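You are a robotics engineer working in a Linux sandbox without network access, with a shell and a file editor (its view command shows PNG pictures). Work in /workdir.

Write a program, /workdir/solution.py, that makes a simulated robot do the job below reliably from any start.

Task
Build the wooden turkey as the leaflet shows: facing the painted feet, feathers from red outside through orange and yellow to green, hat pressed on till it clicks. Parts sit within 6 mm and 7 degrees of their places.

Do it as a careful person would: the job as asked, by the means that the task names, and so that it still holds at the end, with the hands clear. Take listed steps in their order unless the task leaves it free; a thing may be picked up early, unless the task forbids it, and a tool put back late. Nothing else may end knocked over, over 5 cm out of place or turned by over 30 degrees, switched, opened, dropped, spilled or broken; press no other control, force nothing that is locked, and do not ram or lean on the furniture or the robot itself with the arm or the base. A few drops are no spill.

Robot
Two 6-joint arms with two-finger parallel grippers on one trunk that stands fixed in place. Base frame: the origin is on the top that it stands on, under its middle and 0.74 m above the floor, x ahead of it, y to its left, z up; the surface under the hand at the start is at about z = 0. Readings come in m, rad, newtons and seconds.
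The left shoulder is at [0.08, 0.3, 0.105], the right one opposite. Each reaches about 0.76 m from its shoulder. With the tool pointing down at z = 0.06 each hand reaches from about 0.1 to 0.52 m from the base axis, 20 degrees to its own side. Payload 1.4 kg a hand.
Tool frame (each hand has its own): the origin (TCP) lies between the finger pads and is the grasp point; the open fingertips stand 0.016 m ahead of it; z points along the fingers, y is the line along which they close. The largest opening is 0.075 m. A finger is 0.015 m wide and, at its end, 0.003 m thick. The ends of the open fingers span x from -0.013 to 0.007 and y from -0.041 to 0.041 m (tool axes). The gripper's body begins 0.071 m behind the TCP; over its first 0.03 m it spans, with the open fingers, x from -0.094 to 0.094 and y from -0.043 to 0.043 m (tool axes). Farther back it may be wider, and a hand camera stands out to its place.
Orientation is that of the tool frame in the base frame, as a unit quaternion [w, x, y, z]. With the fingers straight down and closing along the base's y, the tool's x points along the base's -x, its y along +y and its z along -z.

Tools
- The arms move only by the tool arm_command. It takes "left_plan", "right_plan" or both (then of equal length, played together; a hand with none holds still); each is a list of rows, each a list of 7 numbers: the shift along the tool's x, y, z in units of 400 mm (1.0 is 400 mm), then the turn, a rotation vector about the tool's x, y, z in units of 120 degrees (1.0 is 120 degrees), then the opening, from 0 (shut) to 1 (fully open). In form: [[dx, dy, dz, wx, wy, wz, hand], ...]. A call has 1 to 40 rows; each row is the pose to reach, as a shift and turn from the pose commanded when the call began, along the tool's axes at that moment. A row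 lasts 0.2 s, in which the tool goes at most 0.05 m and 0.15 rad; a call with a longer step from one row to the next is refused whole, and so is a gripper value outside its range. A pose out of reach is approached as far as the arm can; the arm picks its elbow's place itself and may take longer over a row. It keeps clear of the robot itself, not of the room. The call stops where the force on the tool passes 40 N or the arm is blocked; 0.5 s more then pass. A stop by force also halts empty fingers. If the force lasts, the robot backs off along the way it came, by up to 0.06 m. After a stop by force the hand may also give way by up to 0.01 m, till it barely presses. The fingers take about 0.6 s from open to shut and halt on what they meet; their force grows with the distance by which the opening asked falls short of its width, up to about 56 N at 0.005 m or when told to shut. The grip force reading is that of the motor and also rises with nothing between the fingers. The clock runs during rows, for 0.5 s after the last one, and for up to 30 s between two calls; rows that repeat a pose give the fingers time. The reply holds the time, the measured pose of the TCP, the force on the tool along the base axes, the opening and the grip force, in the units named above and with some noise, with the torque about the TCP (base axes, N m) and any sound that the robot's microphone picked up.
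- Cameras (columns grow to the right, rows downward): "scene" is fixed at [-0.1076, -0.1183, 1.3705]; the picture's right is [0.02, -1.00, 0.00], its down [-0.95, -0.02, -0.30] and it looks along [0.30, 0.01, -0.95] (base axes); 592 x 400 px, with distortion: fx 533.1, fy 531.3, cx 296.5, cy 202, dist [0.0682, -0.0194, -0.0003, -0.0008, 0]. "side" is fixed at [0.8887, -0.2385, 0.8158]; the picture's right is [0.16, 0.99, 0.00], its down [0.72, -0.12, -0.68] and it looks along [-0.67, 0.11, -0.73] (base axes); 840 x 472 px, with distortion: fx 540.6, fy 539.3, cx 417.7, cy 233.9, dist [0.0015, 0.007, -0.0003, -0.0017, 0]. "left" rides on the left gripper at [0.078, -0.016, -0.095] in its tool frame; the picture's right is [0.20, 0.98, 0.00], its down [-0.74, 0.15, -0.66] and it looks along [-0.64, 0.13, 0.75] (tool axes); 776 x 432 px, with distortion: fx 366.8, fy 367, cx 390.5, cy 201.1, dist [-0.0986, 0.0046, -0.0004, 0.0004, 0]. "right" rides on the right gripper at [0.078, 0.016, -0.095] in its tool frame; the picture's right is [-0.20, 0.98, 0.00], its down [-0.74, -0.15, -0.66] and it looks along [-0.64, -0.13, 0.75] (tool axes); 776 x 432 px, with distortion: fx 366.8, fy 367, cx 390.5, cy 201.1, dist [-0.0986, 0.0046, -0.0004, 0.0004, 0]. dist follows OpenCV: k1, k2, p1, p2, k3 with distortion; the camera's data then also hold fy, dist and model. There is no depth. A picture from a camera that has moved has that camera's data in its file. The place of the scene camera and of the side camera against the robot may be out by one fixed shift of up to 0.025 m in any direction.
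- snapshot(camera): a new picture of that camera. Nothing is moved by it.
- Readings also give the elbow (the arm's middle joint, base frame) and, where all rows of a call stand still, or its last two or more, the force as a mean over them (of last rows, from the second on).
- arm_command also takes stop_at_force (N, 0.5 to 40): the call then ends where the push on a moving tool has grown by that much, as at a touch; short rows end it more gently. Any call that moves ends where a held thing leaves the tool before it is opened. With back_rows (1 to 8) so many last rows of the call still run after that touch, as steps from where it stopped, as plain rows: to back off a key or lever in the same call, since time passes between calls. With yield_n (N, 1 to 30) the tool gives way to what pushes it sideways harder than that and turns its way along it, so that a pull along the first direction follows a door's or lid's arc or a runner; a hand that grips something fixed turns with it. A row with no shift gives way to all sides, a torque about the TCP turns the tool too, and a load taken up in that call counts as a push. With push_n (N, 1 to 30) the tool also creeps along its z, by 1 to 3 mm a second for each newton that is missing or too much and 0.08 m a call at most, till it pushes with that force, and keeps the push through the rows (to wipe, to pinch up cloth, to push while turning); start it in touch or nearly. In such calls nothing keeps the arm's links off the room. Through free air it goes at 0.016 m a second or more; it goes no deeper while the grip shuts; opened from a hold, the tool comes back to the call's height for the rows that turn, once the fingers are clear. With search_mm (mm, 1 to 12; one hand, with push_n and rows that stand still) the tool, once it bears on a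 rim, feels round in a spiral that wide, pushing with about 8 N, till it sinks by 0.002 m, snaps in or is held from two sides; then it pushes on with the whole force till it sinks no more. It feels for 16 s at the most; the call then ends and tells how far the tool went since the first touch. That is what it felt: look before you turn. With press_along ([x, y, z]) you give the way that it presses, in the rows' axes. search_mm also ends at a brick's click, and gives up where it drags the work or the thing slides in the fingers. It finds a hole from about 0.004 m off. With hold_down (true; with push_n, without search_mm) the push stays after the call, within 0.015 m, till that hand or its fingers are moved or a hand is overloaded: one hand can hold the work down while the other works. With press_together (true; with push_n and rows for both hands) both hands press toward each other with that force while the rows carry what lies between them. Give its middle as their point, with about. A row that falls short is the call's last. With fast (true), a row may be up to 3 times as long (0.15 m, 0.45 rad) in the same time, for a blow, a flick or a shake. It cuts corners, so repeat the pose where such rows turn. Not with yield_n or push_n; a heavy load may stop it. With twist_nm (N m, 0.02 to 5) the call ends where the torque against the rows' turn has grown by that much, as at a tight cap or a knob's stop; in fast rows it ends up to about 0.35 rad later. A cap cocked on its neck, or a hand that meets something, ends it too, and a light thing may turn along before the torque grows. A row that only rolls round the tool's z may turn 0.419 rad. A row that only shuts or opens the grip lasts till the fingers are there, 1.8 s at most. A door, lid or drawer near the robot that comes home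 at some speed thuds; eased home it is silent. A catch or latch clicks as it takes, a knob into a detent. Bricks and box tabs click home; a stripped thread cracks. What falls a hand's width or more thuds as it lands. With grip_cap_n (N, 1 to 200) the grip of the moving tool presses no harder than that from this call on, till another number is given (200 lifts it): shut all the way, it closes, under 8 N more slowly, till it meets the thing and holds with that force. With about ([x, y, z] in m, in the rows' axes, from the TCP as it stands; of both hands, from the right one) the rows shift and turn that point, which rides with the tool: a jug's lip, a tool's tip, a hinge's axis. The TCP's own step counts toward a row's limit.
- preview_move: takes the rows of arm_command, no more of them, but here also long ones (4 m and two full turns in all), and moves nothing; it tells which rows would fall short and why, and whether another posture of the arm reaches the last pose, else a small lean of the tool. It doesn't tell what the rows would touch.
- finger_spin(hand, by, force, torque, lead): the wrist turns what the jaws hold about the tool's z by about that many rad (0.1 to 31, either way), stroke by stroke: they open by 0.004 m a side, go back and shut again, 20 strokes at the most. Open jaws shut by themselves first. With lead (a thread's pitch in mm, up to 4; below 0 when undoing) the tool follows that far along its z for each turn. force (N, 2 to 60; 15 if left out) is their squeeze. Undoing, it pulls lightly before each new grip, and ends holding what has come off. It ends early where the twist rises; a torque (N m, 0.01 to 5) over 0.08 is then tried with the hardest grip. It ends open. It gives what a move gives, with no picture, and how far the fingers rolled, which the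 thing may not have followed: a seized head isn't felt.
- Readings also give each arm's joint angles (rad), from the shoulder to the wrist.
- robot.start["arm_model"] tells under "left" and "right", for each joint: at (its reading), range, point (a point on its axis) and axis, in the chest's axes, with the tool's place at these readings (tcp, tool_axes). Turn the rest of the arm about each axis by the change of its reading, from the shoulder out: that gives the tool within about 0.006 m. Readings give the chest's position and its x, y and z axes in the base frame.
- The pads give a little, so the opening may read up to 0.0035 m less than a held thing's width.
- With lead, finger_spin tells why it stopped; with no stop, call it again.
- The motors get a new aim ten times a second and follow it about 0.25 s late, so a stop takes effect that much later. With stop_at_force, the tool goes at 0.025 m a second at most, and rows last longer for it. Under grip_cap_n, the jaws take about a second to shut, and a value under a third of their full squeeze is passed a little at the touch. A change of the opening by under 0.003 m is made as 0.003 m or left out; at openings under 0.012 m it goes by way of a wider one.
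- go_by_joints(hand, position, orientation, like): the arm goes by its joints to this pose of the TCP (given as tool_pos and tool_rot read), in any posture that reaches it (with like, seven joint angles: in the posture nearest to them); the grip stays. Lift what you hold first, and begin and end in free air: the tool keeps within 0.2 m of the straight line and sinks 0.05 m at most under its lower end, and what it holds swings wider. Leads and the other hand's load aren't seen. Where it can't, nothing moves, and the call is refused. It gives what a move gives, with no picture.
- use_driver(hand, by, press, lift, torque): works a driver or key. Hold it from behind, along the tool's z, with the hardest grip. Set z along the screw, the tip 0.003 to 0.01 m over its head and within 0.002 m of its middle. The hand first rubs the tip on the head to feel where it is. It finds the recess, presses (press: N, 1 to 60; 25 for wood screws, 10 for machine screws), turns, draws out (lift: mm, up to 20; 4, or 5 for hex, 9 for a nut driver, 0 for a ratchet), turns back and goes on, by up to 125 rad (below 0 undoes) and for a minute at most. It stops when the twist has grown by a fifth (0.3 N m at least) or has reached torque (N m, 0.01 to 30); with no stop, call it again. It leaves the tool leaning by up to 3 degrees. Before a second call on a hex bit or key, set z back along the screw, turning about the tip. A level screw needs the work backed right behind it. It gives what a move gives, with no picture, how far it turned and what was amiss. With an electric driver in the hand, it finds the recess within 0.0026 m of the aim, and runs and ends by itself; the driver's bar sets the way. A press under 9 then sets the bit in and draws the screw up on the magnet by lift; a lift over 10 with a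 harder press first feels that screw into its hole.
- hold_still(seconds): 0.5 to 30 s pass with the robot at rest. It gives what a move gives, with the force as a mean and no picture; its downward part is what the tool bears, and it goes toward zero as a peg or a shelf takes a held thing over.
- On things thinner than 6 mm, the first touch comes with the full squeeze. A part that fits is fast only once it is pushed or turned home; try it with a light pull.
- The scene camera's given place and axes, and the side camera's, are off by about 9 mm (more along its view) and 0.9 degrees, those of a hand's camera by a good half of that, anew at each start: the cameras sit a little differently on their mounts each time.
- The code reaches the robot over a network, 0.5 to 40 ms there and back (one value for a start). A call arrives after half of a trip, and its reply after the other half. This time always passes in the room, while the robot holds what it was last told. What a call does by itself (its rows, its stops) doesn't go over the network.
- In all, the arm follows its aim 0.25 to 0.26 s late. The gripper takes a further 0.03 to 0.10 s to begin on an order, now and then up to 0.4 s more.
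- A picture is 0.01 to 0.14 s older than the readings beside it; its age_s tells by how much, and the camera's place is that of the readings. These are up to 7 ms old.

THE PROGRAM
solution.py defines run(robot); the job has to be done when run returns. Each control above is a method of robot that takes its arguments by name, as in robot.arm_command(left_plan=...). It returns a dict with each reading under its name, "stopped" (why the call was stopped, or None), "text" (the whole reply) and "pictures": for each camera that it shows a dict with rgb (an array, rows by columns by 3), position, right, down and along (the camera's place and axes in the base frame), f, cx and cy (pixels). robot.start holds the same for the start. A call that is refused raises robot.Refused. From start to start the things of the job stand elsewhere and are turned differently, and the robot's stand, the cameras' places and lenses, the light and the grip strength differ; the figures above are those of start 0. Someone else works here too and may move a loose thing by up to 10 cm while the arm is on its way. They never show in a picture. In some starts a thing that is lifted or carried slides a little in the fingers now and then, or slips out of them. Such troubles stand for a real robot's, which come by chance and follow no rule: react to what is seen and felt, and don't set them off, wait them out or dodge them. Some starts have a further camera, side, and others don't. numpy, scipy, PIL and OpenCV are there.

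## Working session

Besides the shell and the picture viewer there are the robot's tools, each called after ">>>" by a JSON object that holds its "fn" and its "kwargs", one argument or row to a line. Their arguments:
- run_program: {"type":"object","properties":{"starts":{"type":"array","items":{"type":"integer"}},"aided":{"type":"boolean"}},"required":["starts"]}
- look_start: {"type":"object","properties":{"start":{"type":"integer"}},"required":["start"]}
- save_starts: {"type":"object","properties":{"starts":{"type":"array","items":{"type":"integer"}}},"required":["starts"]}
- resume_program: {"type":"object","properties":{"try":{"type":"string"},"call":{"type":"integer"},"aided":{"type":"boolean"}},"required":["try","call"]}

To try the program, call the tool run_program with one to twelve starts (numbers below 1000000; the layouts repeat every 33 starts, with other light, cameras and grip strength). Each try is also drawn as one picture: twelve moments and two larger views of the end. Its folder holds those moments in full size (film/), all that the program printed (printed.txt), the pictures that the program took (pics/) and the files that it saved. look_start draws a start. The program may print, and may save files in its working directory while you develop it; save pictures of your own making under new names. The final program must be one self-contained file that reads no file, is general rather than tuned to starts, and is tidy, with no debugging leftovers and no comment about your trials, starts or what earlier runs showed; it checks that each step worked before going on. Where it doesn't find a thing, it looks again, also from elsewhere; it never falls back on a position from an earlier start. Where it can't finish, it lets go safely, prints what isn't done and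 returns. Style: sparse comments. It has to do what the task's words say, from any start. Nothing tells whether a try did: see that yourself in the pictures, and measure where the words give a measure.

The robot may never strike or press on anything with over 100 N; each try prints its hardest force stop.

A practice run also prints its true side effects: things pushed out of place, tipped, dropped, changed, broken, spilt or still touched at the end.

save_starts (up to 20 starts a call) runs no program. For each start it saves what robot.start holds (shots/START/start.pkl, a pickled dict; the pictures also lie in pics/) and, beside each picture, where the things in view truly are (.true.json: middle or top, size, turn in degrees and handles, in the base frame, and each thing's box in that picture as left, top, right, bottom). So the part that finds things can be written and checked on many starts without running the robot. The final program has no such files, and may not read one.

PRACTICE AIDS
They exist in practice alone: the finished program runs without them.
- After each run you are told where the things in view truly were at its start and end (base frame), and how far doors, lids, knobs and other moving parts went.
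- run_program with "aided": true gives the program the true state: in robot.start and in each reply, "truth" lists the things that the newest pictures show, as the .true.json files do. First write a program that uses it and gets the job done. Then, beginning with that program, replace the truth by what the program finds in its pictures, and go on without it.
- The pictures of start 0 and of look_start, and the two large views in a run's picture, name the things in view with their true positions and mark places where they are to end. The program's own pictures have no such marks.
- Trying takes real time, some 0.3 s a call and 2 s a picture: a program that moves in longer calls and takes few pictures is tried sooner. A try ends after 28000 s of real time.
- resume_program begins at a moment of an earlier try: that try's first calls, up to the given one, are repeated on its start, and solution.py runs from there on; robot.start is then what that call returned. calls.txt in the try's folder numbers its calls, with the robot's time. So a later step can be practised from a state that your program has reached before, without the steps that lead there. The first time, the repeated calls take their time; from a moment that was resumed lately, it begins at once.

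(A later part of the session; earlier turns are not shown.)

```bash
cd /workdir; cat src/g_space.py src/h_plan.py
```

```text
from f_find import *

# ---------------------------------------------------------------- free space and paths

SLAB = lump(box((-2000, 2000), (-2000, 2000), (-500, 0)))
SLACKS = (0, 0, 0.001, 0.001, 0.003, 0.003, 0.005, 0.006, 0.008, 0.01, 0.01)
FAR = 0.03
PARKED = np.array([0, -0.75, 1.85, 1.2, 0, 0])
RESTS = np.array([PARKED, [0, -0.35, 1.0, 0.4, 0, 0], [0.7, -0.75, 1.85, 1.2, 0, 0], [1.5, 0.1, 0.9, 0.4, 0, 0]])


def clearance(movers, obstacles, cap=FAR):
    """Least distance, up to cap, for each of n moments. Both lists hold (shape, pose, slack); movers have n poses."""
    out = np.full(len(movers[0][1]), cap)
    to_local = inv(np.array([np.broadcast_to(T, movers[0][1].shape) for _, T, _ in obstacles])
                   if any(T.ndim == 3 for _, T, _ in obstacles) else np.array([T[None] for _, T, _ in obstacles]))
    middles, halves, slacks = (np.array(c)[:, None] for c in zip(*[(s.middle, s.half, k) for s, _, k in obstacles]))
    for shape, T, slack in movers:
        centre = T[:, :3, :3] @ shape.middle + T[:, :3, 3]
        local = (to_local[..., :3, :3] @ centre[..., None])[..., 0] + to_local[..., :3, 3]
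        apart = np.linalg.norm(np.maximum(np.abs(local - middles) - halves, 0), axis=-1) - shape.radius - slack - slacks
        for m in np.flatnonzero((apart < out).any(1)):
            n = np.flatnonzero((apart[m] < out) & (out > -0.004))
            if len(n):
                M = (to_local[m, n] if to_local.shape[1] > 1 else to_local[m]) @ T[n]
                points = shape.probes @ np.swapaxes(M[:, :3, :3], 1, 2) + M[:, None, :3, 3]
                both = slack + slacks[m, 0]
                out[n] = np.minimum(out[n], obstacles[m][0].distance(points, cap + both).min(1) - both)
    return out


def slackened(shapes, extra=0.0):
    return [(s, T, k + extra) for (s, T), k in zip(shapes, SLACKS)]


class Space:
    """Where one arm is free to be. The other arm counts where it stands, unless alone is set."""

    def __init__(self, world, hand, alone=False, ignore=()):
        self.world, self.arm = world, world.arms[hand]
        self.other = other = world.arms[other_hand(hand)]
        self.things = [t for t in world.known() if t is not self.arm.held and t not in ignore and not (alone and t is other.held)]
        sides = np.concatenate([apply(t.pose(), t.shape.corners)[:, 1] for t in world.known() if t.parent is None] + [[0.345, -0.8]])
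        self.edges = sides.min() - 0.1, sides.max() + 0.08
        self.fixed = [(SLAB, np.eye(4), 0), (POLE, np.eye(4), 0.012), (FOOT_SHAPE, other.foot.local, 0.005),
                      (SLAB, frame(self.edges[0] * Y, Y, Z), 0), (SLAB, frame(self.edges[1] * Y, -Y, Z), 0),
                      (SLAB, frame(-0.25 * X, X, Z), 0)]
        if not alone:
            self.fixed += slackened(other.shapes(), 0.002)

    def obstacles(self, without=()):
        return self.fixed + [(t.shape, t.pose(), 0.012 if t.name == "leaflet" else 0) for t in self.things if t not in without]

    def of_arm(self, Q, width, cap=FAR, extra=()):
        """Clearance of the arm at true joint angles Q from the room, and from itself as the robot reckons it."""
        out = clearance(slackened(arm_shapes(self.arm.hand, self.arm.frames(Q), width)), self.obstacles() + list(extra), cap)
        frames = link_frames(self.arm.hand, Q - self.arm.errors[:6])
        shapes = slackened(arm_shapes(self.arm.hand, frames, width))
        own = [(LINK_SHAPES[1], frames[:, 1], -0.004), (FOOT_SHAPE, pose(FOOT[self.arm.hand]), 0.011)]
        out = np.minimum(out, clearance(shapes[:8] + shapes[10:], own, cap) + 0.003)
        out = np.minimum(out, clearance(shapes[7:8], [(LINK_SHAPES[2], frames[:, 2], -0.015)], cap) + 0.003)
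        ahead = (frames[:, 4, :2, 3] - FOOT[self.arm.hand][:2]) * np.column_stack([np.cos(Q[:, 0]), np.sin(Q[:, 0])])
        return np.where(ahead.sum(1) > 0.05, out, -1)

    def of_load(self, Q, shape, local, cap=FAR):
        frames = self.arm.frames(Q)
        own = [(LINK_SHAPES[i], frames[:, i], 0) for i in (1, 2)] + [(FOOT_SHAPE, self.arm.foot.local, 0)]
        load = [(shape, frames[:, 6] @ local, 0)]
        return np.minimum(clearance(load, self.obstacles(), cap), clearance(load, own, cap))

    def at(self, Q, cap=FAR):
        out, held = self.of_arm(Q, self.arm.width, cap), self.arm.held
        return out if held is None else np.minimum(out, self.of_load(Q, held.shape, held.local, cap))

    def from_other(self, Q, cap):
        """Clearance from the other arm's links."""
        return clearance(slackened(self.arm.shapes(Q)), slackened(self.other.shapes())[6:], cap)

    def rests(self):
        """The postures in which the other arm can wait."""
        rests = RESTS * [Q_SIGN[self.arm.hand][0], 1, 1, 1, 1, 1]
        return rests[(Space(self.world, self.other.hand, alone=True).at(rests) > 0.02) | (rests[:, 0] == 0)]

    def from_rests(self, Q, cap):
        """Clearance from the other arm in each of its waiting postures."""
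        shapes = slackened(self.arm.shapes(Q))
        return np.array([clearance(shapes, slackened(self.other.shapes(rest)), cap) for rest in self.rests])

    def path(self, goal, margin, growth, barred):
        """Corners of a free path in joint space from where the arm is that stays away from the barred angles, or None."""
        start, rng = self.arm.angles(), self.world.rng
        ends = np.array([start, goal])
        offsets = self.arm.errors[:6]
        low, high = Q_LOW + np.maximum(offsets, 0) + 0.06, Q_HIGH + np.minimum(offsets, 0) - 0.06
        rules = [(self.at, margin, growth), (self.from_other, 3 * margin, 1.25 * growth)]
        rules += [(lambda Q, cap, q=q: np.minimum(sweep(Q - q), cap), 0.12, 0.3) for q in barred]
        rules = [(measure, wanted, slope, measure(ends, wanted) - 0.0015) for measure, wanted, slope in rules]

        def reach(a, b):
            """The share of the way from a to b that is free; near the ends, less clearance will do."""
            Q = between(a, b)
            for part in np.array_split(np.arange(len(Q)), len(Q) // 25 + 1):
                gone = sweep(Q[part, None] - ends)
                blocked = np.any([measure(Q[part], wanted + 0.001) < np.minimum((at_ends + slope * gone).min(1), wanted)
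                                  for measure, wanted, slope, at_ends in rules], 0)
                if blocked.any():
                    return max(part[blocked.argmax()] - 2, 0) / len(Q)
            return 1.0

        def shorten(corners):
            out = corners[:1]
            while len(corners) > 1:
                k = next(k for k in range(len(corners) - 1, 0, -1) if k == 1 or reach(corners[0], corners[k]) == 1)
                corners = corners[k:]
                out.append(corners[0])
            return out

        if reach(start, goal) == 1:
            return [start, goal]
        trees = [[[start]], [[goal]]]
        for attempt in range(400):
            grown, met = trees[attempt % 2], trees[1 - attempt % 2]
            aim = self.escape(grown[0][0], attempt // 2, low, high)
            if aim is None:
                mix = rng.uniform(0, 1, 6)
                aim = np.clip(mix * start + (1 - mix) * goal + rng.normal(size=6) * (0.3 + attempt / 250) - 0.3 * np.eye(6)[1], low, high)
            branch = grown[0] if attempt < 10 else min(grown, key=lambda b: sweep(b[-1] - aim))
            share = reach(branch[-1], aim)
            if share * sweep(aim - branch[-1]) < 0.02:
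                continue
            branch = branch + [branch[-1] + share * (aim - branch[-1])]
            grown.append(branch)
            for other in sorted(met, key=lambda b: sweep(b[-1] - branch[-1]))[:2]:
                if reach(branch[-1], other[-1]) == 1:
                    corners = branch + other[::-1]
                    return shorten(corners if attempt % 2 == 0 else corners[::-1])
        return None

    def escape(self, q, attempt, low, high):
        """Likely first moves out of a tight place."""
        if attempt in (0, 3):
            return np.clip(q - np.eye(6)[1] * (0.5 + 0.1 * attempt), low, high)
        if attempt in (1, 2, 4):
            T = self.arm.frames(q)[6]
            out, room = self.arm.solve(shifted(T, 0.08 * {1: Z, 2: -T[:3, 2], 4: unit(FOOT[self.arm.hand] * Y - T[:3, 3] * Y) + Z / 2}[attempt]))
            return np.clip(out, low, high) if room > -0.3 else None
        return None


def sweep(change):
    """About how far parts of the arm move for a change of the joint angles."""
    return np.linalg.norm(change * [0.5, 0.5, 0.45, 0.3, 0.25, 0.16], axis=-1)


def between(a, b, spacing=0.014):
    return np.linspace(a, b, int(sweep(b - a) / spacing) + 2)
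from g_space import *

# ---------------------------------------------------------------- choosing grasps

STANDOFF = 0.055
HOVER = 0.014
HANDOVER_COST = 1.6
HANDOVER_GAPE = 0.02
HAT_FORCES = range(6, 37, 3)
SQUARE = [(np.eye(4), 0)]
ASKEW = SQUARE + [(pose(-0.003 * Z, rot(axis * rad(a * way))), a / 10) for axis, a in ((X, 7), (X, 14), (Z, 18)) for way in (1, -1)]


def squeeze_cost(room, clear):
    """Cost of little room to the joints' ends and little clearance; infinite where there is too little."""
    cost = (np.maximum(0.3 - room, 0) / 0.2) ** 2 + (np.maximum(0.008 - clear, 0) / 0.005) ** 2
    return np.where((room > 0.03) & (clear > 0.0012), cost, np.inf)


class Hold:
    """One way for a hand to hold a part at a site: the tool stands at site @ turn @ grasp, and comes and goes by back."""

    def __init__(self, hand, grasp, turn, cost, opening=OPENING, back=None):
        self.hand, self.grasp, self.turn, self.cost, self.opening, self.back = hand, grasp, turn, cost, opening, back

    def tool(self, site):
        return site @ self.turn @ self.grasp.pose

    def key(self):
        return self.hand, self.grasp


class Site:
    """A pose where a part stands or is to stand, and the straight way out of it."""

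    def __init__(self, thing, T, socket=None, seating=False):
        self.thing, self.pose, self.seating = thing, T, seating
        self.axis = Z if socket is None else socket[:3, 2]
        self.rise = 0.012 if socket is None else max(thing.kind.tenon, thing.kind.depth) + HOVER
        self.force = 24 if seating and thing.name == "hat" else 0


def site_of(thing):
    return Site(thing, thing.pose(), thing.parent and thing.parent.pose() @ thing.socket)


def holds(world, site, hand, grasps, grace=0.0, skews=SQUARE):
    """The ways in which the hand can reach a site with these grasps, take or leave the part and go, cheapest first."""
    thing, arm = site.thing, world.arms[hand]
    space = Space(world, hand, alone=True, ignore=[thing])
    options = [Hold(hand, g, t @ g.pose @ skew_ @ inv(g.pose), g.cost + cost) for g in grasps for t in thing.kind.turns for skew_, cost in skews]
    tools = np.array([h.tool(site.pose) for h in options])
    stages = [arm.solve(shifted(tools, site.axis * site.rise * s)) for s in (0, 0.5, 1)]
    room = np.min([r for _, r in stages], 0) + 20 * grace
    if site.force:
        pressed = stages[0][0] + joint_loads(arm.frames(stages[0][0]), site.pose[:3, 3], -site.force * site.axis) / STIFFNESS
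        room = np.minimum(room, np.minimum(pressed - Q_LOW, Q_HIGH - pressed).min(1) + 0.1)
    slant = (1 + tools[:, :3, 2] @ site.axis) * (0.9 if site.seating else 0.3)
    out = []
    for width in {g.width for g in grasps}:
        k = np.flatnonzero((room > 0.03) & [h.grasp.width == width for h in options])
        clear = np.full(len(k), 0.012)
        for Q, _ in stages:
            if len(k):
                clear = np.minimum(clear, space.of_arm(Q[k], width, 0.012) + grace)
                k, clear = k[clear > 0.0012], clear[clear > 0.0012]
        best = np.full(len(k), np.inf)
        for gape in (0.03, 0.016, 0.008) + ((0.004,) if site.seating else ()):
            opening = min(width + gape, OPENING)
            for way, length in ((0, STANDOFF), (1, STANDOFF), (0, 0.6 * STANDOFF), (6, STANDOFF), (1, 0.6 * STANDOFF)):
                j = np.flatnonzero(best > squeeze_cost(room[k], clear) + 1.0)
                if not len(j):
                    continue
                T = tools[k[j]]
                back = unit(-T[:, :3, 2] + way * 1.5 * site.axis) * length
                solved = [arm.solve(shifted(T, back * s)) for s in (0, 0.3, 0.6, 1)]
                free = space.of_arm(np.concatenate([q for q, _ in solved]), opening, 0.012, [(thing.shape, site.pose, -0.002)])
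                free = free.reshape(4, -1).min(0) + grace
                costs = squeeze_cost(np.minimum(room[k[j]], solved[-1][1] + 0.06 + 20 * grace), np.minimum(clear[j], free))
                costs += 0.1 * min(way, 2) + 10 * (STANDOFF - length) + 8 * (0.03 - gape)
                for i, cost, b in zip(j, costs, back):
                    if cost < best[i]:
                        best[i], options[k[i]].opening, options[k[i]].back = cost, opening, b
        k, best = k[np.isfinite(best)], best[np.isfinite(best)]
        if len(k):
            leaving = arm.solve(shifted(tools[k], np.array([options[i].back for i in k])))[0]
            crowd = space.from_rests(np.concatenate([stages[0][0][k], stages[2][0][k], leaving]), 0.06).reshape(-1, 3, len(k)).min(1).max(0)
            for i, cost in zip(k[crowd > 0.01], (best + ((0.06 - crowd) / 0.025) ** 2)[crowd > 0.01]):
                options[i].cost += cost + slant[i] + world.ill_fame(hand, tools[i])
                out.append(options[i])
    return sorted(out, key=lambda h: h.cost)


class Meeting:
    """A pose of the part at which one hand passes it to the other."""

    def __init__(self, site, giver, taker):
        self.site, self.giver, self.taker = site, giver, taker


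def coming(hand, T, width):
    """The open gripper's shapes on its way to the poses T."""
    backed = np.concatenate([T @ pose(-Z * d) for d in (0, 0.02, 0.04)])
    return slackened(hand_shapes(hand, backed, min(width + HANDOVER_GAPE, OPENING)))


def apart(hold, others):
    """Clearance between a gripper and others of one width on the same part, whichever of the two comes or goes."""
    hand, width = others[0].hand, others[0].grasp.width
    T = inv(np.array([h.tool(np.eye(4)) for h in others])) @ hold.tool(np.eye(4))
    shut = {h: slackened(hand_shapes(h, np.eye(4), w)) for h, w in ((hand, width), (hold.hand, hold.grasp.width))}
    out = clearance(slackened(hand_shapes(hand, inv(T), width)), shut[hold.hand], 0.012)
    for mover, poses, held_width in ((hand, inv(T), width), (hold.hand, T, hold.grasp.width)):
        k = np.flatnonzero(out > 0.003)
        if len(k):
            moving = clearance(coming(mover, poses[k], held_width), shut[other_hand(mover)], 0.012)
            out[k] = np.minimum(out[k], moving.reshape(3, -1).min(0))
    return out


def meeting(world, thing, giver, taker):
    """A pose of the part that both hands reach well, or None."""
    count, rng = 3000, world.rng
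    sites = np.tile(np.eye(4), (count, 1, 1))
    sites[:, :3, :3] = Rotation.random(count, rng).as_matrix()
    sites[:, :3, 3] = rng.uniform([0.2, -0.14, 0.2], [0.46, 0.14, 0.42], (count, 3))
    k, room, angles = np.arange(count), np.full(count, 0.45), {}
    for hold in (giver, taker):
        for back in (0, STANDOFF):
            q, r = world.arms[hold.hand].solve(hold.tool(sites[k]) @ pose(-Z * back))
            angles[hold.hand, back] = np.zeros((count, 6))
            angles[hold.hand, back][k], room[k] = q, np.minimum(room[k], r)
            k = k[room[k] > 0.1]
    k = k[np.argsort(-room[k] + 0.3 * sites[k, 2, 3])[:14]]
    if not len(k):
        return None
    clear = np.full(len(k), 0.025)
    for hold, other in ((giver, taker), (taker, giver)):
        space = Space(world, hold.hand, alone=True, ignore=[thing])
        standing = slackened(space.other.shapes(angles[other.hand, 0][k]))
        for back in (0, STANDOFF):
            Q = angles[hold.hand, back][k]
            clear = np.minimum(clear, space.of_arm(Q, hold.grasp.width + HANDOVER_GAPE, 0.025))
            clear = np.minimum(clear, clearance(slackened(space.arm.shapes(Q))[8:], standing, 0.025))
        clear = np.minimum(clear, clearance([(thing.shape, sites[k], 0)], space.obstacles() + standing[8:], 0.025))
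    best = np.argmax(np.minimum(clear, 0.02) * 20 + room[k] - 9 * (clear < 0.01))
    return Meeting(sites[k[best]], giver, taker) if clear[best] >= 0.01 else None


def partners(thing, hold, grasps):
    """Holds of the other hand to or from which the part can be passed, turned against this one, each at that cost."""
    hold, turns = Hold(hold.hand, hold.grasp, np.eye(4), 0), thing.kind.turns[::max(1, len(thing.kind.turns) // 4)]
    options = [Hold(other_hand(hold.hand), g, t, g.cost + HANDOVER_COST) for g in grasps for t in turns
               if (t @ g.pose)[:3, 2] @ hold.grasp.pose[:3, 2] < 0.5]
    for width in {h.grasp.width for h in options}:
        group = [h for h in options if h.grasp.width == width]
        for partner, clear in zip(group, apart(hold, group)):
            partner.cost += float(squeeze_cost(1, clear - 0.002))
    return [h for h in options if np.isfinite(h.cost)]


class Route:
    """How a part gets from a first hold, through any meetings of the hands, to the hold that sets it in."""

    def __init__(self, cost, thing, first, meetings, last):
        self.cost, self.thing, self.first, self.meetings, self.last = cost, thing, first, meetings, last


def route(world, starts, ends):
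    """The cheapest route found from any of the starts (pairs of part and hold) to any of the ends, or None."""
    firsts = {}
    for thing, hold in sorted(starts, key=lambda s: s[1].cost):
        firsts.setdefault(hold.key(), (thing, hold))
    if not firsts:
        return None
    sample, heap, settled, order = starts[0][0], [], set(), itertools.count()
    grasps = {hand: list(dict.fromkeys(sample.kind.grasps + [g for h, g in firsts if h == hand])) for hand in HANDS}
    ranked, seconds = [hold for _, hold in firsts.values()], {}
    for hold in ranked[:4] + ranked[4::len(ranked) // 8 + 1]:
        for partner in partners(sample, hold, grasps[other_hand(hold.hand)]):
            seconds.setdefault(partner.key(), hold.cost + partner.cost - partner.grasp.cost)
    hands = {hand for hand, _ in firsts}

    def push(cost, hold, taker, meetings, last):
        """Queue a hold with the cost from it to the end, by that and a guess at the cost of getting to it."""
        first, entry = firsts.get(hold.key()), (cost, hold, taker, meetings, last)
        if first:
            heapq.heappush(heap, (cost + first[1].cost - hold.grasp.cost, next(order), first, entry))
        guess = seconds.get(hold.key(), ranked[0].cost + HANDOVER_COST * (2.6 if hold.hand in hands else 3.3))
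        heapq.heappush(heap, (cost + guess, next(order), None, entry))

    for end in ends:
        push(end.cost, end, None, [], end)
    effort = 0
    while heap and effort < 300:
        total, _, first, (cost, hold, taker, meetings, last) = heapq.heappop(heap)
        if hold.key() in settled and not first:
            continue
        effort += 1
        if taker:
            taker = Hold(taker.hand, taker.grasp, inv(hold.turn), 0, min(taker.grasp.width + HANDOVER_GAPE, OPENING))
            meetings = [meeting(world, sample, Hold(hold.hand, hold.grasp, np.eye(4), 0), taker)] + meetings
        if None in meetings:
            continue
        if first:
            return Route(total, *first, meetings, last)
        settled.add(hold.key())
        for giver in partners(sample, hold, grasps[other_hand(hold.hand)]):
            push(cost + giver.cost, giver, hold, meetings, last)
    return None


class Step:
    """One step of the leaflet: a kind of part goes into a socket of another."""

    def __init__(self, world, name, owner, mouth):
        self.world, self.name, self.kind, self.owner = world, name, KINDS[name], owner
        self.socket, self.failures = self.kind.home(mouth), 0

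    def pose(self):
        return self.owner.pose() @ self.socket

    def part(self):
        """The part that sits in this place, if any."""
        for thing in self.world.named(self.name):
            if thing.known() and thing.parent is self.owner:
                distance, angle = min((gap(thing.local @ t, self.socket) for t in self.kind.turns), key=lambda g: g[1])
                if distance < 0.0045 and angle < rad(10):
                    return thing
        return None

    def ends(self, thing, hand, grasps, grace=0.0):
        return holds(self.world, Site(thing, self.pose(), self.pose(), True), hand, grasps, grace)

    def route_from_rest(self, parts):
        """The best route for one of these parts from where it is; fingers may come askew to a loose one if need be."""
        ends = [h for hand in HANDS for h in self.ends(parts[0], hand, self.kind.grasps)]
        best = None
        for grace, skews in ((0, SQUARE), (0, ASKEW), (0.002, ASKEW)):
            if best is None or best.first.cost > 2.5 and not grace:
                starts = [(t, h) for t in parts for hand in HANDS
                          for h in holds(self.world, site_of(t), hand, self.kind.grasps, grace, SQUARE if t.parent else skews)]
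                best = route(self.world, starts, ends) or best
        return best

    def route_from_hand(self, arm):
        thing = arm.held
        actual = Grasp(inv(thing.local), arm.grasp.width, arm.grasp.cost)
        start = [(thing, Hold(arm.hand, actual, np.eye(4), actual.cost))]
        direct = self.ends(thing, arm.hand, [actual]) or self.ends(thing, arm.hand, [actual], 0.002)
        return route(self.world, start, direct + [h for hand in HANDS for h in self.ends(thing, hand, self.kind.grasps)])


def build_steps(world):
    stand, tail, body, head = (world.named(n)[0] for n in ("stand", "tail", "body", "head"))
    steps = [("tail", stand, TAIL_SLOT), ("body", stand, BODY_SLOT)] + [("wing", body, s) for s in WING_SOCKETS]
    steps += [("head", body, NECK_SOCKET), ("hat", head, HAT_SEAT)]
    steps += [(FEATHERS[3 - abs(k)], tail, FAN_SOCKETS[k]) for k in (-3, 3, -2, 2, -1, 1, 0)]
    return [Step(world, *s) for s in steps]
```

```bash
cd /workdir; cat src/i_pilot.py src/j_seek.py; cat dev/dbg.py; cat dev/S dev/L dev/M
```

```text
from h_plan import *

# ---------------------------------------------------------------- moving and looking

FRICTION = np.array([6.5, 3, 3, 12, 12, 10]) / 1000
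FRICTION_PER_TORQUE = np.array([0, 2.1, 2.8, 4, 6, 0]) / 1000


class Mishap(Exception):
    """A step did not work and has to be planned anew."""


class NoWay(Mishap):
    """No free path was found; nothing has been touched."""


class Barred(Mishap):
    """The robot would not go through a pose."""

    def __init__(self, hand, T):
        super().__init__(f"the {hand} arm cannot follow the way planned")
        self.angles = inverse(hand, T)[0]


class Pilot:
    """Moves the arms and keeps the world up to date."""

    def __init__(self, robot):
        self.robot, self.world = robot, World(robot.start)
        self.arms, self.reply = self.world.arms, robot.start
        self.aim, self.seen, self.clicked = dict.fromkeys(HANDS), {}, False
        self.grip = {hand: min(1.0, arm.width / OPENING) for hand, arm in self.arms.items()}
        self.lead = {hand: np.array([-FRICTION, FRICTION]) for hand in HANDS}

    def look(self, camera, only=None):
        view = self.world.view_of(camera, self.robot.snapshot(camera=camera)["pictures"][camera])
        self.seen = self.world.observe(view, only)
        return view

    def sees(self, thing, cameras):
        """True where one of the cameras sees the thing, False where it is missed, None where they cannot tell."""
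        results = []
        for camera in cameras:
            self.look(camera)
            results.append(self.seen[thing])
        return any(results) or (False if False in results else None)

    def took(self, reply):
        self.reply = reply
        self.clicked |= bool(re.search(r"heard:.*(snap|click)", reply["text"]))
        self.world.take_readings(reply)

    def know_aim(self, hand):
        """Rows count from the commanded pose, which stops and presses change: set it anew."""
        if self.aim[hand] is None:
            self.aim[hand] = T = forward(hand, self.arms[hand].q)
            self.took(self.robot.go_by_joints(hand=hand, position=T[:3, 3].tolist(),
                                              orientation=np.roll(Rotation.from_matrix(T[:3, :3]).as_quat(), 1).tolist()))

    def send(self, hand, poses):
        """Command these poses, one a row. Raises Mishap where the robot cannot follow them or is stopped."""
        while len(poses):
            count = next((i for i, T in enumerate(poses[:40]) if gap(self.aim[hand], T)[1] > 2.8), 40)
            steps = np.array([unstep(inv(self.aim[hand]) @ T) for T in poses[:count]]) / ([0.4] * 3 + [rad(120)] * 3)
            rows = {hand + "_plan": [row + [self.grip[hand]] for row in steps.tolist()]}
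            short = re.search(r"fall short: row (\d+)", self.robot.preview_move(**rows)["text"])
            if short:
                raise Barred(hand, poses[min(int(short[1]), count) - 1])
            self.took(self.robot.arm_command(**rows))
            self.aim[hand], poses = poses[:count][-1], poses[count:]
            if self.reply["stopped"]:
                self.aim[hand] = None
                raise Mishap(f"the {hand} arm was stopped: {self.reply['stopped']}")
            for arm in self.arms.values():
                if arm.emptied():
                    raise Mishap(f"the {arm.held.name} has slipped out of the fingers")

    def commands(self, hand, Q):
        """Joint commands for a run of true angles, ahead of them by each joint's friction and the load's pull."""
        arm = self.arms[hand]
        load = arm.held.kind.mass if arm.held else 0
        way, anchor, run, out = np.zeros(6), arm.angles(), np.zeros(6), []
        for q, following, frames in zip(Q, np.vstack([Q[1:], Q[-1:]]), link_frames(hand, Q)):
            change = np.where(np.abs(following - anchor) > 0.0015, following - anchor, 0)
            run = np.where(change * way < 0, change, run + change)
            way, anchor = np.sign(run), anchor + change
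            lead = np.where(way == 0, self.lead[hand].mean(0), self.lead[hand][(way > 0).astype(int), range(6)])
            torque = gravity_torques(frames, load)
            lead += way * FRICTION_PER_TORQUE * np.abs(torque)
            reading = q - arm.bend(torque) - arm.slack_after(way, torque)
            out.append(reading + lead - (torque - gravity_torques(frames)) / STIFFNESS)
        return np.clip(out, Q_LOW + 0.003, Q_HIGH - 0.003), reading, run

    def paced(self, hand, commands, pace):
        """Poses along a run of joint commands, at most pace apart."""
        poses = forward(hand, np.concatenate([np.linspace(a, b, 6)[1:] for a, b in zip(
            [inverse(hand, self.aim[hand])[0], *commands], commands)]))
        out, last = [], self.aim[hand]
        for T, following in zip(poses, poses[1:]):
            distance, angle = gap(last, following)
            if distance > pace or angle > min(0.14, 4.5 * pace):
                out.append(last := T)
        return out + [poses[-1]]

    def follow(self, hand, legs, pace, touching=False):
        """Go along runs of true joint angles, pausing between them. In free air, learn the friction from how far they trail."""
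        self.know_aim(hand)
        arm, begin = self.arms[hand], self.aim[hand]
        commands, expected, run = self.commands(hand, np.concatenate(legs))
        poses = []
        for leg in np.split(commands, np.cumsum([len(leg) for leg in legs])[:-1]):
            poses += self.paced(hand, leg, pace)
            poses.append(poses[-1])
            self.aim[hand] = poses[-1]
        self.aim[hand] = begin
        self.send(hand, poses)
        clean = (run != 0) & (commands[-1] > Q_LOW + 0.004) & (commands[-1] < Q_HIGH - 0.004)
        if touching:
            return
        if gap(arm.pose(), arm.frames(legs[-1][-1])[6])[0] > 0.026:
            self.retrace(hand, [begin] + poses)
            raise Mishap(f"the {hand} arm is held up")
        for j in np.flatnonzero(clean) if pace < 0.008 else ():
            self.lead[hand][int(run[j] > 0), j] += 0.3 * np.clip(expected[j] - arm.q[j], -0.012, 0.012)

    def retrace(self, hand, poses):
        """Go back along these commanded poses till the hand is well short of where it met something."""
        reached = forward(hand, self.arms[hand].q)
        distances = np.array([gap(T, reached)[0] for T in poses])
        before = np.flatnonzero(distances[:distances.argmin()] > 0.05)
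        self.send(hand, poses[before[-1] if len(before) else 0:][::-1])
        for thing in self.world.known():
            thing.misses += np.linalg.norm(thing.middle() - reached[:3, 3]) < 0.25 and not isinstance(thing.parent, Arm)

    def travel(self, hand, goal):
        """Go to true joint angles through free space."""
        barred = []
        for margin, growth in ((0.022, 0.12), (0.022, 0.06), (0.016, 0.06), (0.016, 0.03), (0.012, 0.015), (0.009, 0.005)):
            corners = Space(self.world, hand).path(goal, margin, growth, barred)
            try:
                if corners:
                    return self.follow(hand, [between(a, b, 0.008) for a, b in zip(corners, corners[1:])], 1.7 * margin)
            except Barred as refusal:
                barred.append(refusal.angles + self.arms[hand].errors[:6])
        raise NoWay(f"no free way for the {hand} arm")

    def angles_for(self, hand, T):
        q, room = self.arms[hand].solve(T)
        if np.min(room) < -0.04:
            raise Mishap(f"a pose is out of the {hand} arm's reach")
        return q

    def slide(self, hand, *goals, pace=0.01, touching=False):
        """Go through true poses in straight lines."""
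        poses = [self.arms[hand].pose()]
        for goal in goals:
            start = poses[-1]
            distance, angle = gap(start, goal)
            poses += [blend(start, goal, s) for s in np.linspace(0, 1, int(max(distance, 0.2 * angle) / 0.002) + 2)[1:]]
        self.follow(hand, [self.angles_for(hand, np.array(poses))], pace, touching)

    def press(self, hand, line, force):
        """Push down the z axis of line, with each joint commanded ahead by just its share, so that nothing is levered aside."""
        arm = self.arms[hand]
        torques = joint_loads(arm.frames(), line[:3, 3], -force * line[:3, 2])
        goal = np.clip(arm.q + torques / STIFFNESS + self.lead[hand].mean(0), Q_LOW + 0.003, Q_HIGH - 0.003)
        self.know_aim(hand)
        poses = self.paced(hand, np.linspace(inverse(hand, self.aim[hand])[0], goal, 6)[1:], 0.006)
        self.send(hand, poses + poses[-1:] * 2)

    def relax(self, hand):
        """Stop pressing on whatever the hand touches."""
        self.aim[hand] = None
        self.know_aim(hand)

    def set_fingers(self, hand, width):
        self.know_aim(hand)
        grip = float(np.clip(width / OPENING, 0, 1))
        if abs(grip - self.grip[hand]) > 0.01:
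            self.grip[hand] = grip
            self.send(hand, [self.aim[hand]] * 3)

    def park(self, hand, posture=PARKED):
        if sweep(self.arms[hand].angles() - posture) > 0.05:
            self.travel(hand, posture)

    def make_way(self, hand, *poses):
        """Put the other arm out of the way of this one, as it stands and as it will stand at these poses."""
        space = Space(self.world, hand)
        apart = space.from_rests(np.array([space.arm.angles()] + [space.arm.solve(T)[0] for T in poses]), 0.07).min(1)
        self.park(space.other.hand, space.rests[np.argmax(apart - 0.01 * sweep(space.rests - space.other.angles()))])

    def viewpoint(self, hand, target, near, far, merit=None):
        """True joint angles from which the hand's camera sees a point, best by merit(sight lines), or None."""
        world, arm, rng, count = self.world, self.arms[hand], self.world.rng, 4000
        sight = unit(rng.normal(size=(count, 3)))
        sight[:, 2] = -np.abs(sight[:, 2])
        distance = rng.uniform(near, far, count)
        ray = unit(np.column_stack([rng.uniform(-0.35, 0.35, count), rng.uniform(-0.3, -0.12, count), np.ones(count)]))
        axes = []
        for z, y in ((sight, rng.normal(size=(count, 3))), (ray, Y)):
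            x = unit(np.cross(y, z))
            axes.append(np.stack([x, np.cross(z, x), z], -1))
        C = np.tile(np.eye(4), (count, 1, 1))
        C[:, :3, :3], C[:, :3, 3] = axes[0] @ np.swapaxes(axes[1], 1, 2), target - sight * distance[:, None]
        Q, room = arm.solve(C @ inv(world.cameras[hand].local))
        cost = distance / near + 0.7 * sweep(Q - arm.angles()) - (merit(sight) if merit else -sight[:, 2])
        order = [k for k in np.argsort(cost) if room[k] > 0.1][:120]
        if not order:
            return None
        space = Space(world, hand)
        free = (space.at(Q[order]) > 0.022) & (space.from_other(Q[order], 0.07) > 0.06)
        solids = [(s, T) for s, T in world.scene(hand, C=np.eye(4)) if not any(s is own and np.allclose(T, U) for own, U in arm.shapes())]
        for k in np.array(order)[free]:
            to_camera = inv(C[k])
            P = apply(to_camera, target + np.vstack([np.eye(3), -np.eye(3)]) * 0.008)
            if (cast(P / P[:, 2:], [(s, to_camera @ T) for s, T in solids])[0] > P[:, 2] - 0.03).all():
                return Q[k]
        return None
from i_pilot import *

# ---------------------------------------------------------------- keeping track of things


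class Seeker(Pilot):
    """Finds things, at the start and when they are no longer where they were."""

    def __init__(self, robot):
        super().__init__(robot)
        self.fixed_cameras = [name for name in self.world.cameras if name not in HANDS]

    def scan(self, view):
        """Search a view for what is missing or not where it was."""
        finder = Finder(self.world, view)
        finder.find_missing()
        for thing in self.world.known():
            if self.seen[thing] is False and not isinstance(thing.parent, Arm) and not self.world.track_closely(view, thing):
                if not finder.find(thing, 0.75):
                    thing.found = thing.misses < 2

    def overview(self):
        for hand in HANDS:
            self.park(hand)
        for camera in self.fixed_cameras:
            self.scan(self.look(camera))

    def look_at(self, point, hands=None, near=0.28, merit=None):
        """Search around a point with the first of these hands that can see it, else with the nearer one."""
        for hand in hands or sorted(HANDS, key=lambda h: bool(self.arms[h].held) + np.linalg.norm(point - FOOT[h])):
            self.park(other_hand(hand))
            q = self.viewpoint(hand, point, near, 1.6 * near, merit)
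            if q is not None:
                self.travel(hand, q)
                self.scan(self.look(hand))
                return True
        return False

    def survey(self):
        world = self.world
        for camera in self.fixed_cameras:
            view = world.view_of(camera, self.robot.start["pictures"][camera])
            self.seen = world.observe(view)
            self.scan(view)
        for hand, arm in self.arms.items():
            raised = arm.angles() - 0.55 * np.eye(6)[1]
            self.follow(hand, [between(arm.angles(), raised), between(raised, PARKED)], 0.035)
        self.overview()
        for hand in HANDS:
            for target in sorted((t for t in world.things[:3] if t.found), key=lambda t: np.linalg.norm(t.middle() - FOOT[hand]))[:2]:
                self.look_at(target.middle(), [hand])

    def confirm(self, things, views=4):
        """Look at things from changing sides until each has been seen or is given up as lost."""
        for attempt in range(views):
            things = [t for t in things if t.known()]
            if not things:
                break
            side = unit(self.world.rng.normal(size=3) * [1, 1, 0] * min(attempt, 1) - Z)
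            if self.look_at(np.mean([t.middle() for t in things], 0), near=0.22, merit=lambda sight: 2 * sight @ side):
                things = [t for t in things if not self.seen[t]]
        return things

    def hunt(self, enough, near):
        """Search the table, from a point outward, until enough() holds."""
        self.overview()
        spots = [np.array([x, y, 0.02]) for x in (0.12, 0.33, 0.52) for y in np.arange(-0.7, 0.71, 0.2)]
        edges = Space(self.world, "left").edges
        spots = [s for s in spots if edges[0] < s[1] < edges[1]]
        for spot in [near * [1, 1, 0] + 0.02 * Z] + sorted(spots, key=lambda s: np.linalg.norm(s - near)):
            if enough():
                break
            self.look_at(spot)
"""dev-only wrappers: logging, overlays, recording"""
import sys; sys.path.insert(0,'/workdir/src'); sys.path.insert(0,'/workdir/dev')
from k_job import *
import k_job,pickle,time,os,traceback,functools
from dv import overlay,compare,tname
np.set_printoptions(precision=1,suppress=True,linewidth=250)
LOG=open('log.txt','a')
def log(*a): print(*a,file=LOG,flush=True)
class Rob:
    def __init__(s,robot,n=0): s.r=robot; s.start=robot.start; s.Refused=robot.Refused; s.n=n; s.rec=[]; s.t0=time.time(); s.spent=0; s.truth=robot.start.get('truth')
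    def __getattr__(s,name):
        f=getattr(s.r,name)
        def call(**kw):
            t=time.time(); s.n+=1
            try: out=f(**kw)
            except s.Refused as e: log('  REFUSED',s.n,name,str(e)[:400]); s.rec.append((s.n,name,kw,e.args)); raise
            s.spent+=time.time()-t
            if name=='preview_move':
                if 'every row' not in out['text']: log('  PREVIEW',out['text'][:300])
            elif name!='snapshot':
                extra=[l for l in out['text'].split('\n') if not l.startswith(('left_','right_','chest','t:','left joints allow','right joints allow'))]
                if out['stopped'] or extra: log('  REPLY',s.n,out['stopped'],'|',' / '.join(extra)[:400])
            rec=dict(out)
            if name=='snapshot': rec['pictures']={c:dict(p,rgb=cv2.imencode('.png',p['rgb'])[1]) for c,p in out['pictures'].items()}
            else: rec.pop('pictures',None)
            s.rec.append((s.n,name,kw,rec))
            if name=='snapshot' and out.get('truth'): s.truth=out['truth']
            return out
        return call
class Dbg(Builder):
    pics=True
    def look(s,camera,*a,**k):
        s.world.last={}
        v=super().look(camera,*a,**k); n=s.robot.n
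        log(f'  look {n} {camera}',' '.join(f"{t.name}{'+' if r else '-' if r is False else '?'}{s.world.last[t]}" for t,r in s.seen.items() if s.world.last.get(t) and (not r or isinstance(t.parent,Arm) or s.world.last[t].count('(')>1 and int(s.world.last[t][1:].split('/')[0])<62)),f'[{sum(bool(r) for r in s.seen.values())} seen]')
        if s.pics: cv2.imwrite(f'v{n:04d}_{camera}.jpg',overlay(s.world,v,1.5),[1,80])
        return v
    def carry_out(s,step):
        log(f'=== step {s.steps.index(step)} {step.name} call {s.robot.n} t={s.reply["t"]} real {time.time()-s.robot.t0:.0f}'); s.save(f'{s.robot.n}')
        try: return super().carry_out(step)
        except (Mishap,s.robot.Refused) as e: log('!!! MISHAP call',s.robot.n,e); raise
    def recover(s):
        log(f' > recover call {s.robot.n}',[(t.name,t.misses,t.found) for t in s.world.things if t.misses or not t.found]); s.save(f'{s.robot.n}r')
        try: return super().recover()
        except (Mishap,s.robot.Refused) as e: log('!!! MISHAP in recover call',s.robot.n,e); raise
    def save(s,tag):
        r=s.robot; s.robot=None; rep=s.reply; s.reply={k:v for k,v in rep.items() if k!='pictures'}
        pickle.dump(s,open(f'state_{tag}.pkl','wb'),protocol=5) if False else Pk(open(f'state_{tag}.pkl','wb')).dump(s); s.robot=r; s.reply=rep
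REG={}
for n,k in KINDS.items():
    REG['k'+n]=k; REG['s'+n]=k.shape
IDS={id(v):k for k,v in REG.items()}
class Pk(pickle.Pickler):
    def persistent_id(s,o): return IDS.get(id(o))
class Un(pickle.Unpickler):
    def persistent_load(s,k): return REG[k]
def hd(h): return f'{h.hand} at {h.grasp.pose[:3,3]*1000} z{(h.grasp.pose[:3,2]*10).round()} w{h.grasp.width*1000:.0f} open{h.opening*1000:.0f} cost{h.cost:.1f}'
def traced(name,fmt):
    f=getattr(Builder,name,None)
    if f is None: return
    def g(s,*a,**k):
        log(f' > {name} call {s.robot.n}',fmt(s,*a,**k)); return f(s,*a,**k)
    setattr(Dbg,name,g)
traced('pick',lambda s,t,h:f'{t.name} {t.middle()*1000} {hd(h)} {t.tints if t.name in FEATHERS else ""}')
traced('hand_over',lambda s,t,m:f'{t.name} to {hd(m.taker)} site {m.site[:3,3]*1000}')
traced('seat',lambda s,st,t,h:f'{t.name} {hd(h)}')
traced('hunt',lambda s,*a:str([t.name for t in s.world.things if not t.found]))
traced('confirm',lambda s,ts,*a:str([t.name for t in ts]))
traced('press',lambda s,h,l,f:f'{f} F {s.reply.get(h+"_wrist_force")}')
for n in ('set_down','find_in_hand','let_go','helper_view','finish','overview'): traced(n,lambda s,*a,**k:'')
def tip_offset(s,step,thing):
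    o=Builder.tip_offset(s,step,thing); arm=thing.parent
    R=(inv(step.pose())@thing.pose())[:3,:3]; R=min((R@t[:3,:3] for t in thing.kind.turns),key=lambda r:-np.trace(r))
    log(f'    tip call {s.robot.n}',o*1000,'rot',np.degrees(rotvec(R)),'sd',np.sqrt(np.diag(s.tip_doubt(step,thing)))*1000,'F',s.reply.get(getattr(arm,'hand','left')+'_wrist_force'))
    return o
Dbg.tip_offset=tip_offset
def shortfall(s,hand,goal,axis):
    o=Builder.shortfall(s,hand,goal,axis); log(f'    shortfall call {s.robot.n} {o*1000:.1f} F',s.reply.get(hand+'_wrist_force')); return o
Dbg.shortfall=shortfall
_fit=World.fit
def fit(s,view,thing):
    f=_fit(s,view,thing)
    if not hasattr(s,'last'): s.last={}
    if f.size>=10: s.last[thing]=s.last.get(thing,'')+f'({f.support*100:.0f}/{f.painted*100:.0f},{f.size:.0f},s{f.stray:.0f},x{f.surprise:.0f})'
    return f
World.fit=fit
_find=Finder.find
def find(s,thing,*a,**k):
    old=thing.middle() if thing.found else None; r=_find(s,thing,*a,**k)
    if r and (old is not None or s.view.name in HANDS or getattr(s.world,'surveyed',0)): log(f'  FOUND {thing.name} in {s.view.name} at',thing.middle()*1000,'z',thing.pose()[:3,2],'in',getattr(thing.parent,'name',None),'was',None if old is None else old*1000)
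    return r
Finder.find=find
_cf=World.check_face
def check_face(s,view,head):
    v=head.face_votes; T=head.pose(); _cf(s,view,head)
    if gap(T,head.pose())[1]>1: log('    face FLIPPED')
    elif head.face_votes<v: log('    face vote AGAINST',head.face_votes)
World.check_face=check_face
_so=World.sort_feathers
def sort_feathers(s):
    n=[t.name for t in s.things]; _so(s)
    if n!=[t.name for t in s.things]: log('  RENAMED',[(a,t.name,t.found,t.tints) for a,t in zip(n,s.things) if a!=t.name])
World.sort_feathers=sort_feathers
def report(b,truth):
    out,W=compare(b.world,truth)
    log('missing',[t.name for t in b.world.things if not t.found],' '.join(f'{t.name}{e[0]}{e[1]:.1f},{e[2]:.1f}' for t,e in out.items() if np.abs(e[0]).max()>2.5 or abs(e[1])>3 or abs(e[2])>3))
def dump(b): pickle.dump(dict(start=b.robot.start,rec=b.robot.rec),open('rec.pkl','wb'))
def load(run,call):
    import glob
    return Un(open(glob.glob(f'/workdir/runs/{run}*/state_{call}.pkl')[0],'rb')).load()
def resume(robot,run,call):
    b=load(run,call); b.robot=Rob(robot,int(str(call).rstrip('r')))
    if run<'033': b.lead={h:np.array([-FRICTION,FRICTION]) for h in HANDS}
    return b
_sf=World.see_fingers
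def see_fingers(s,view,arm):
    before=inv(s.cameras[view.name].pose())@arm.pose(); f=_sf(s,view,arm)
    if f.size: log(f'    fingers {arm.hand} in {view.name} ({f.support*100:.0f}/{f.painted*100:.0f},{f.size:.0f},s{f.stray:.0f},x{f.surprise:.0f}) moved',unstep(inv(before)@inv(s.cameras[view.name].pose())@arm.pose())*1000)
    return f
World.see_fingers=see_fingers
def whole(robot,state=None,limit=None):
    b=resume(robot,*state) if state else Dbg(Rob(robot))
    try:
        if not state:
            try: b.survey()
            except (Mishap,robot.Refused) as e: log('!!! MISHAP in survey',e)
            log('survey done; missing',[t.name for t in b.world.things if not t.found]); b.world.surveyed=1
        elif str(state[1]).endswith('r'):
            try: b.recover()
            except Mishap: pass
        if limit: b.steps=b.steps[:limit]
        b.build(); b.finish()
    except Exception: log(traceback.format_exc())
    for s in b.steps:
        t=s.part()
        if t: log('END',s.name,f'{np.linalg.norm(t.middle()-apply(s.pose(),t.shape.middle))*1000:.1f}mm {math.degrees(min(gap(t.local@u,s.socket)[1] for u in t.kind.turns)):.1f}deg')
        else: log('END',s.name,'NOT DONE')
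    b.save(f'{b.robot.n}'); dump(b); log('time',round(time.time()-b.robot.t0),round(b.robot.spent),b.robot.n,b.reply['t'],'click',b.hat_clicked)
def picture(run,call):
    import glob
    rec=pickle.load(open(glob.glob(f'/workdir/runs/{run}*/rec.pkl')[0],'rb'))['rec']
    n,name,kw,out=next(r for r in rec if r[0]==call); c=kw['camera']; p=out['pictures'][c]
    return c,dict(p,rgb=cv2.imdecode(p['rgb'],1))
#!/bin/bash
# summary of a batch
cd /workdir/runs; p=${1:-$(ls | tail -1 | cut -c1-3)}
for d in $p*; do echo "## $d $(grep '^time' $d/log.txt) ho $(grep -c '> hand_over' $d/log.txt) helper $(grep -c '> helper' $d/log.txt) short $(grep shortfall $d/log.txt | awk '{printf "%.0f ",$4}')"
grep -E "MISHAP|Traceback|Error|NOT DONE|REFUSED|RENAMED|FOUND|heard: t|missing \['" $d/log.txt | cut -c1-${W:-150} | head -${N:-12}; done
#!/bin/bash
cd /workdir/runs; d=${1:-$(ls | tail -1)}; echo $d; cut -c1-${W:-200} $d*/log.txt
#!/usr/bin/env python3
"""M run cols scale call call ... -> /tmp/m.jpg (overlays; suffix r = raw picture)"""
import sys,glob; sys.path.insert(0,'/workdir/dev')
from mont import *
run,cols,scale,*calls=sys.argv[1:]
d=glob.glob(f'/workdir/runs/{run}*')[0]
fs=[glob.glob(f'{d}/v{int(c):04d}_*.jpg')[0] for c in calls]
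cv2.imwrite('/tmp/m.jpg',mont(fs,int(cols),float(scale),calls),[1,88])
```

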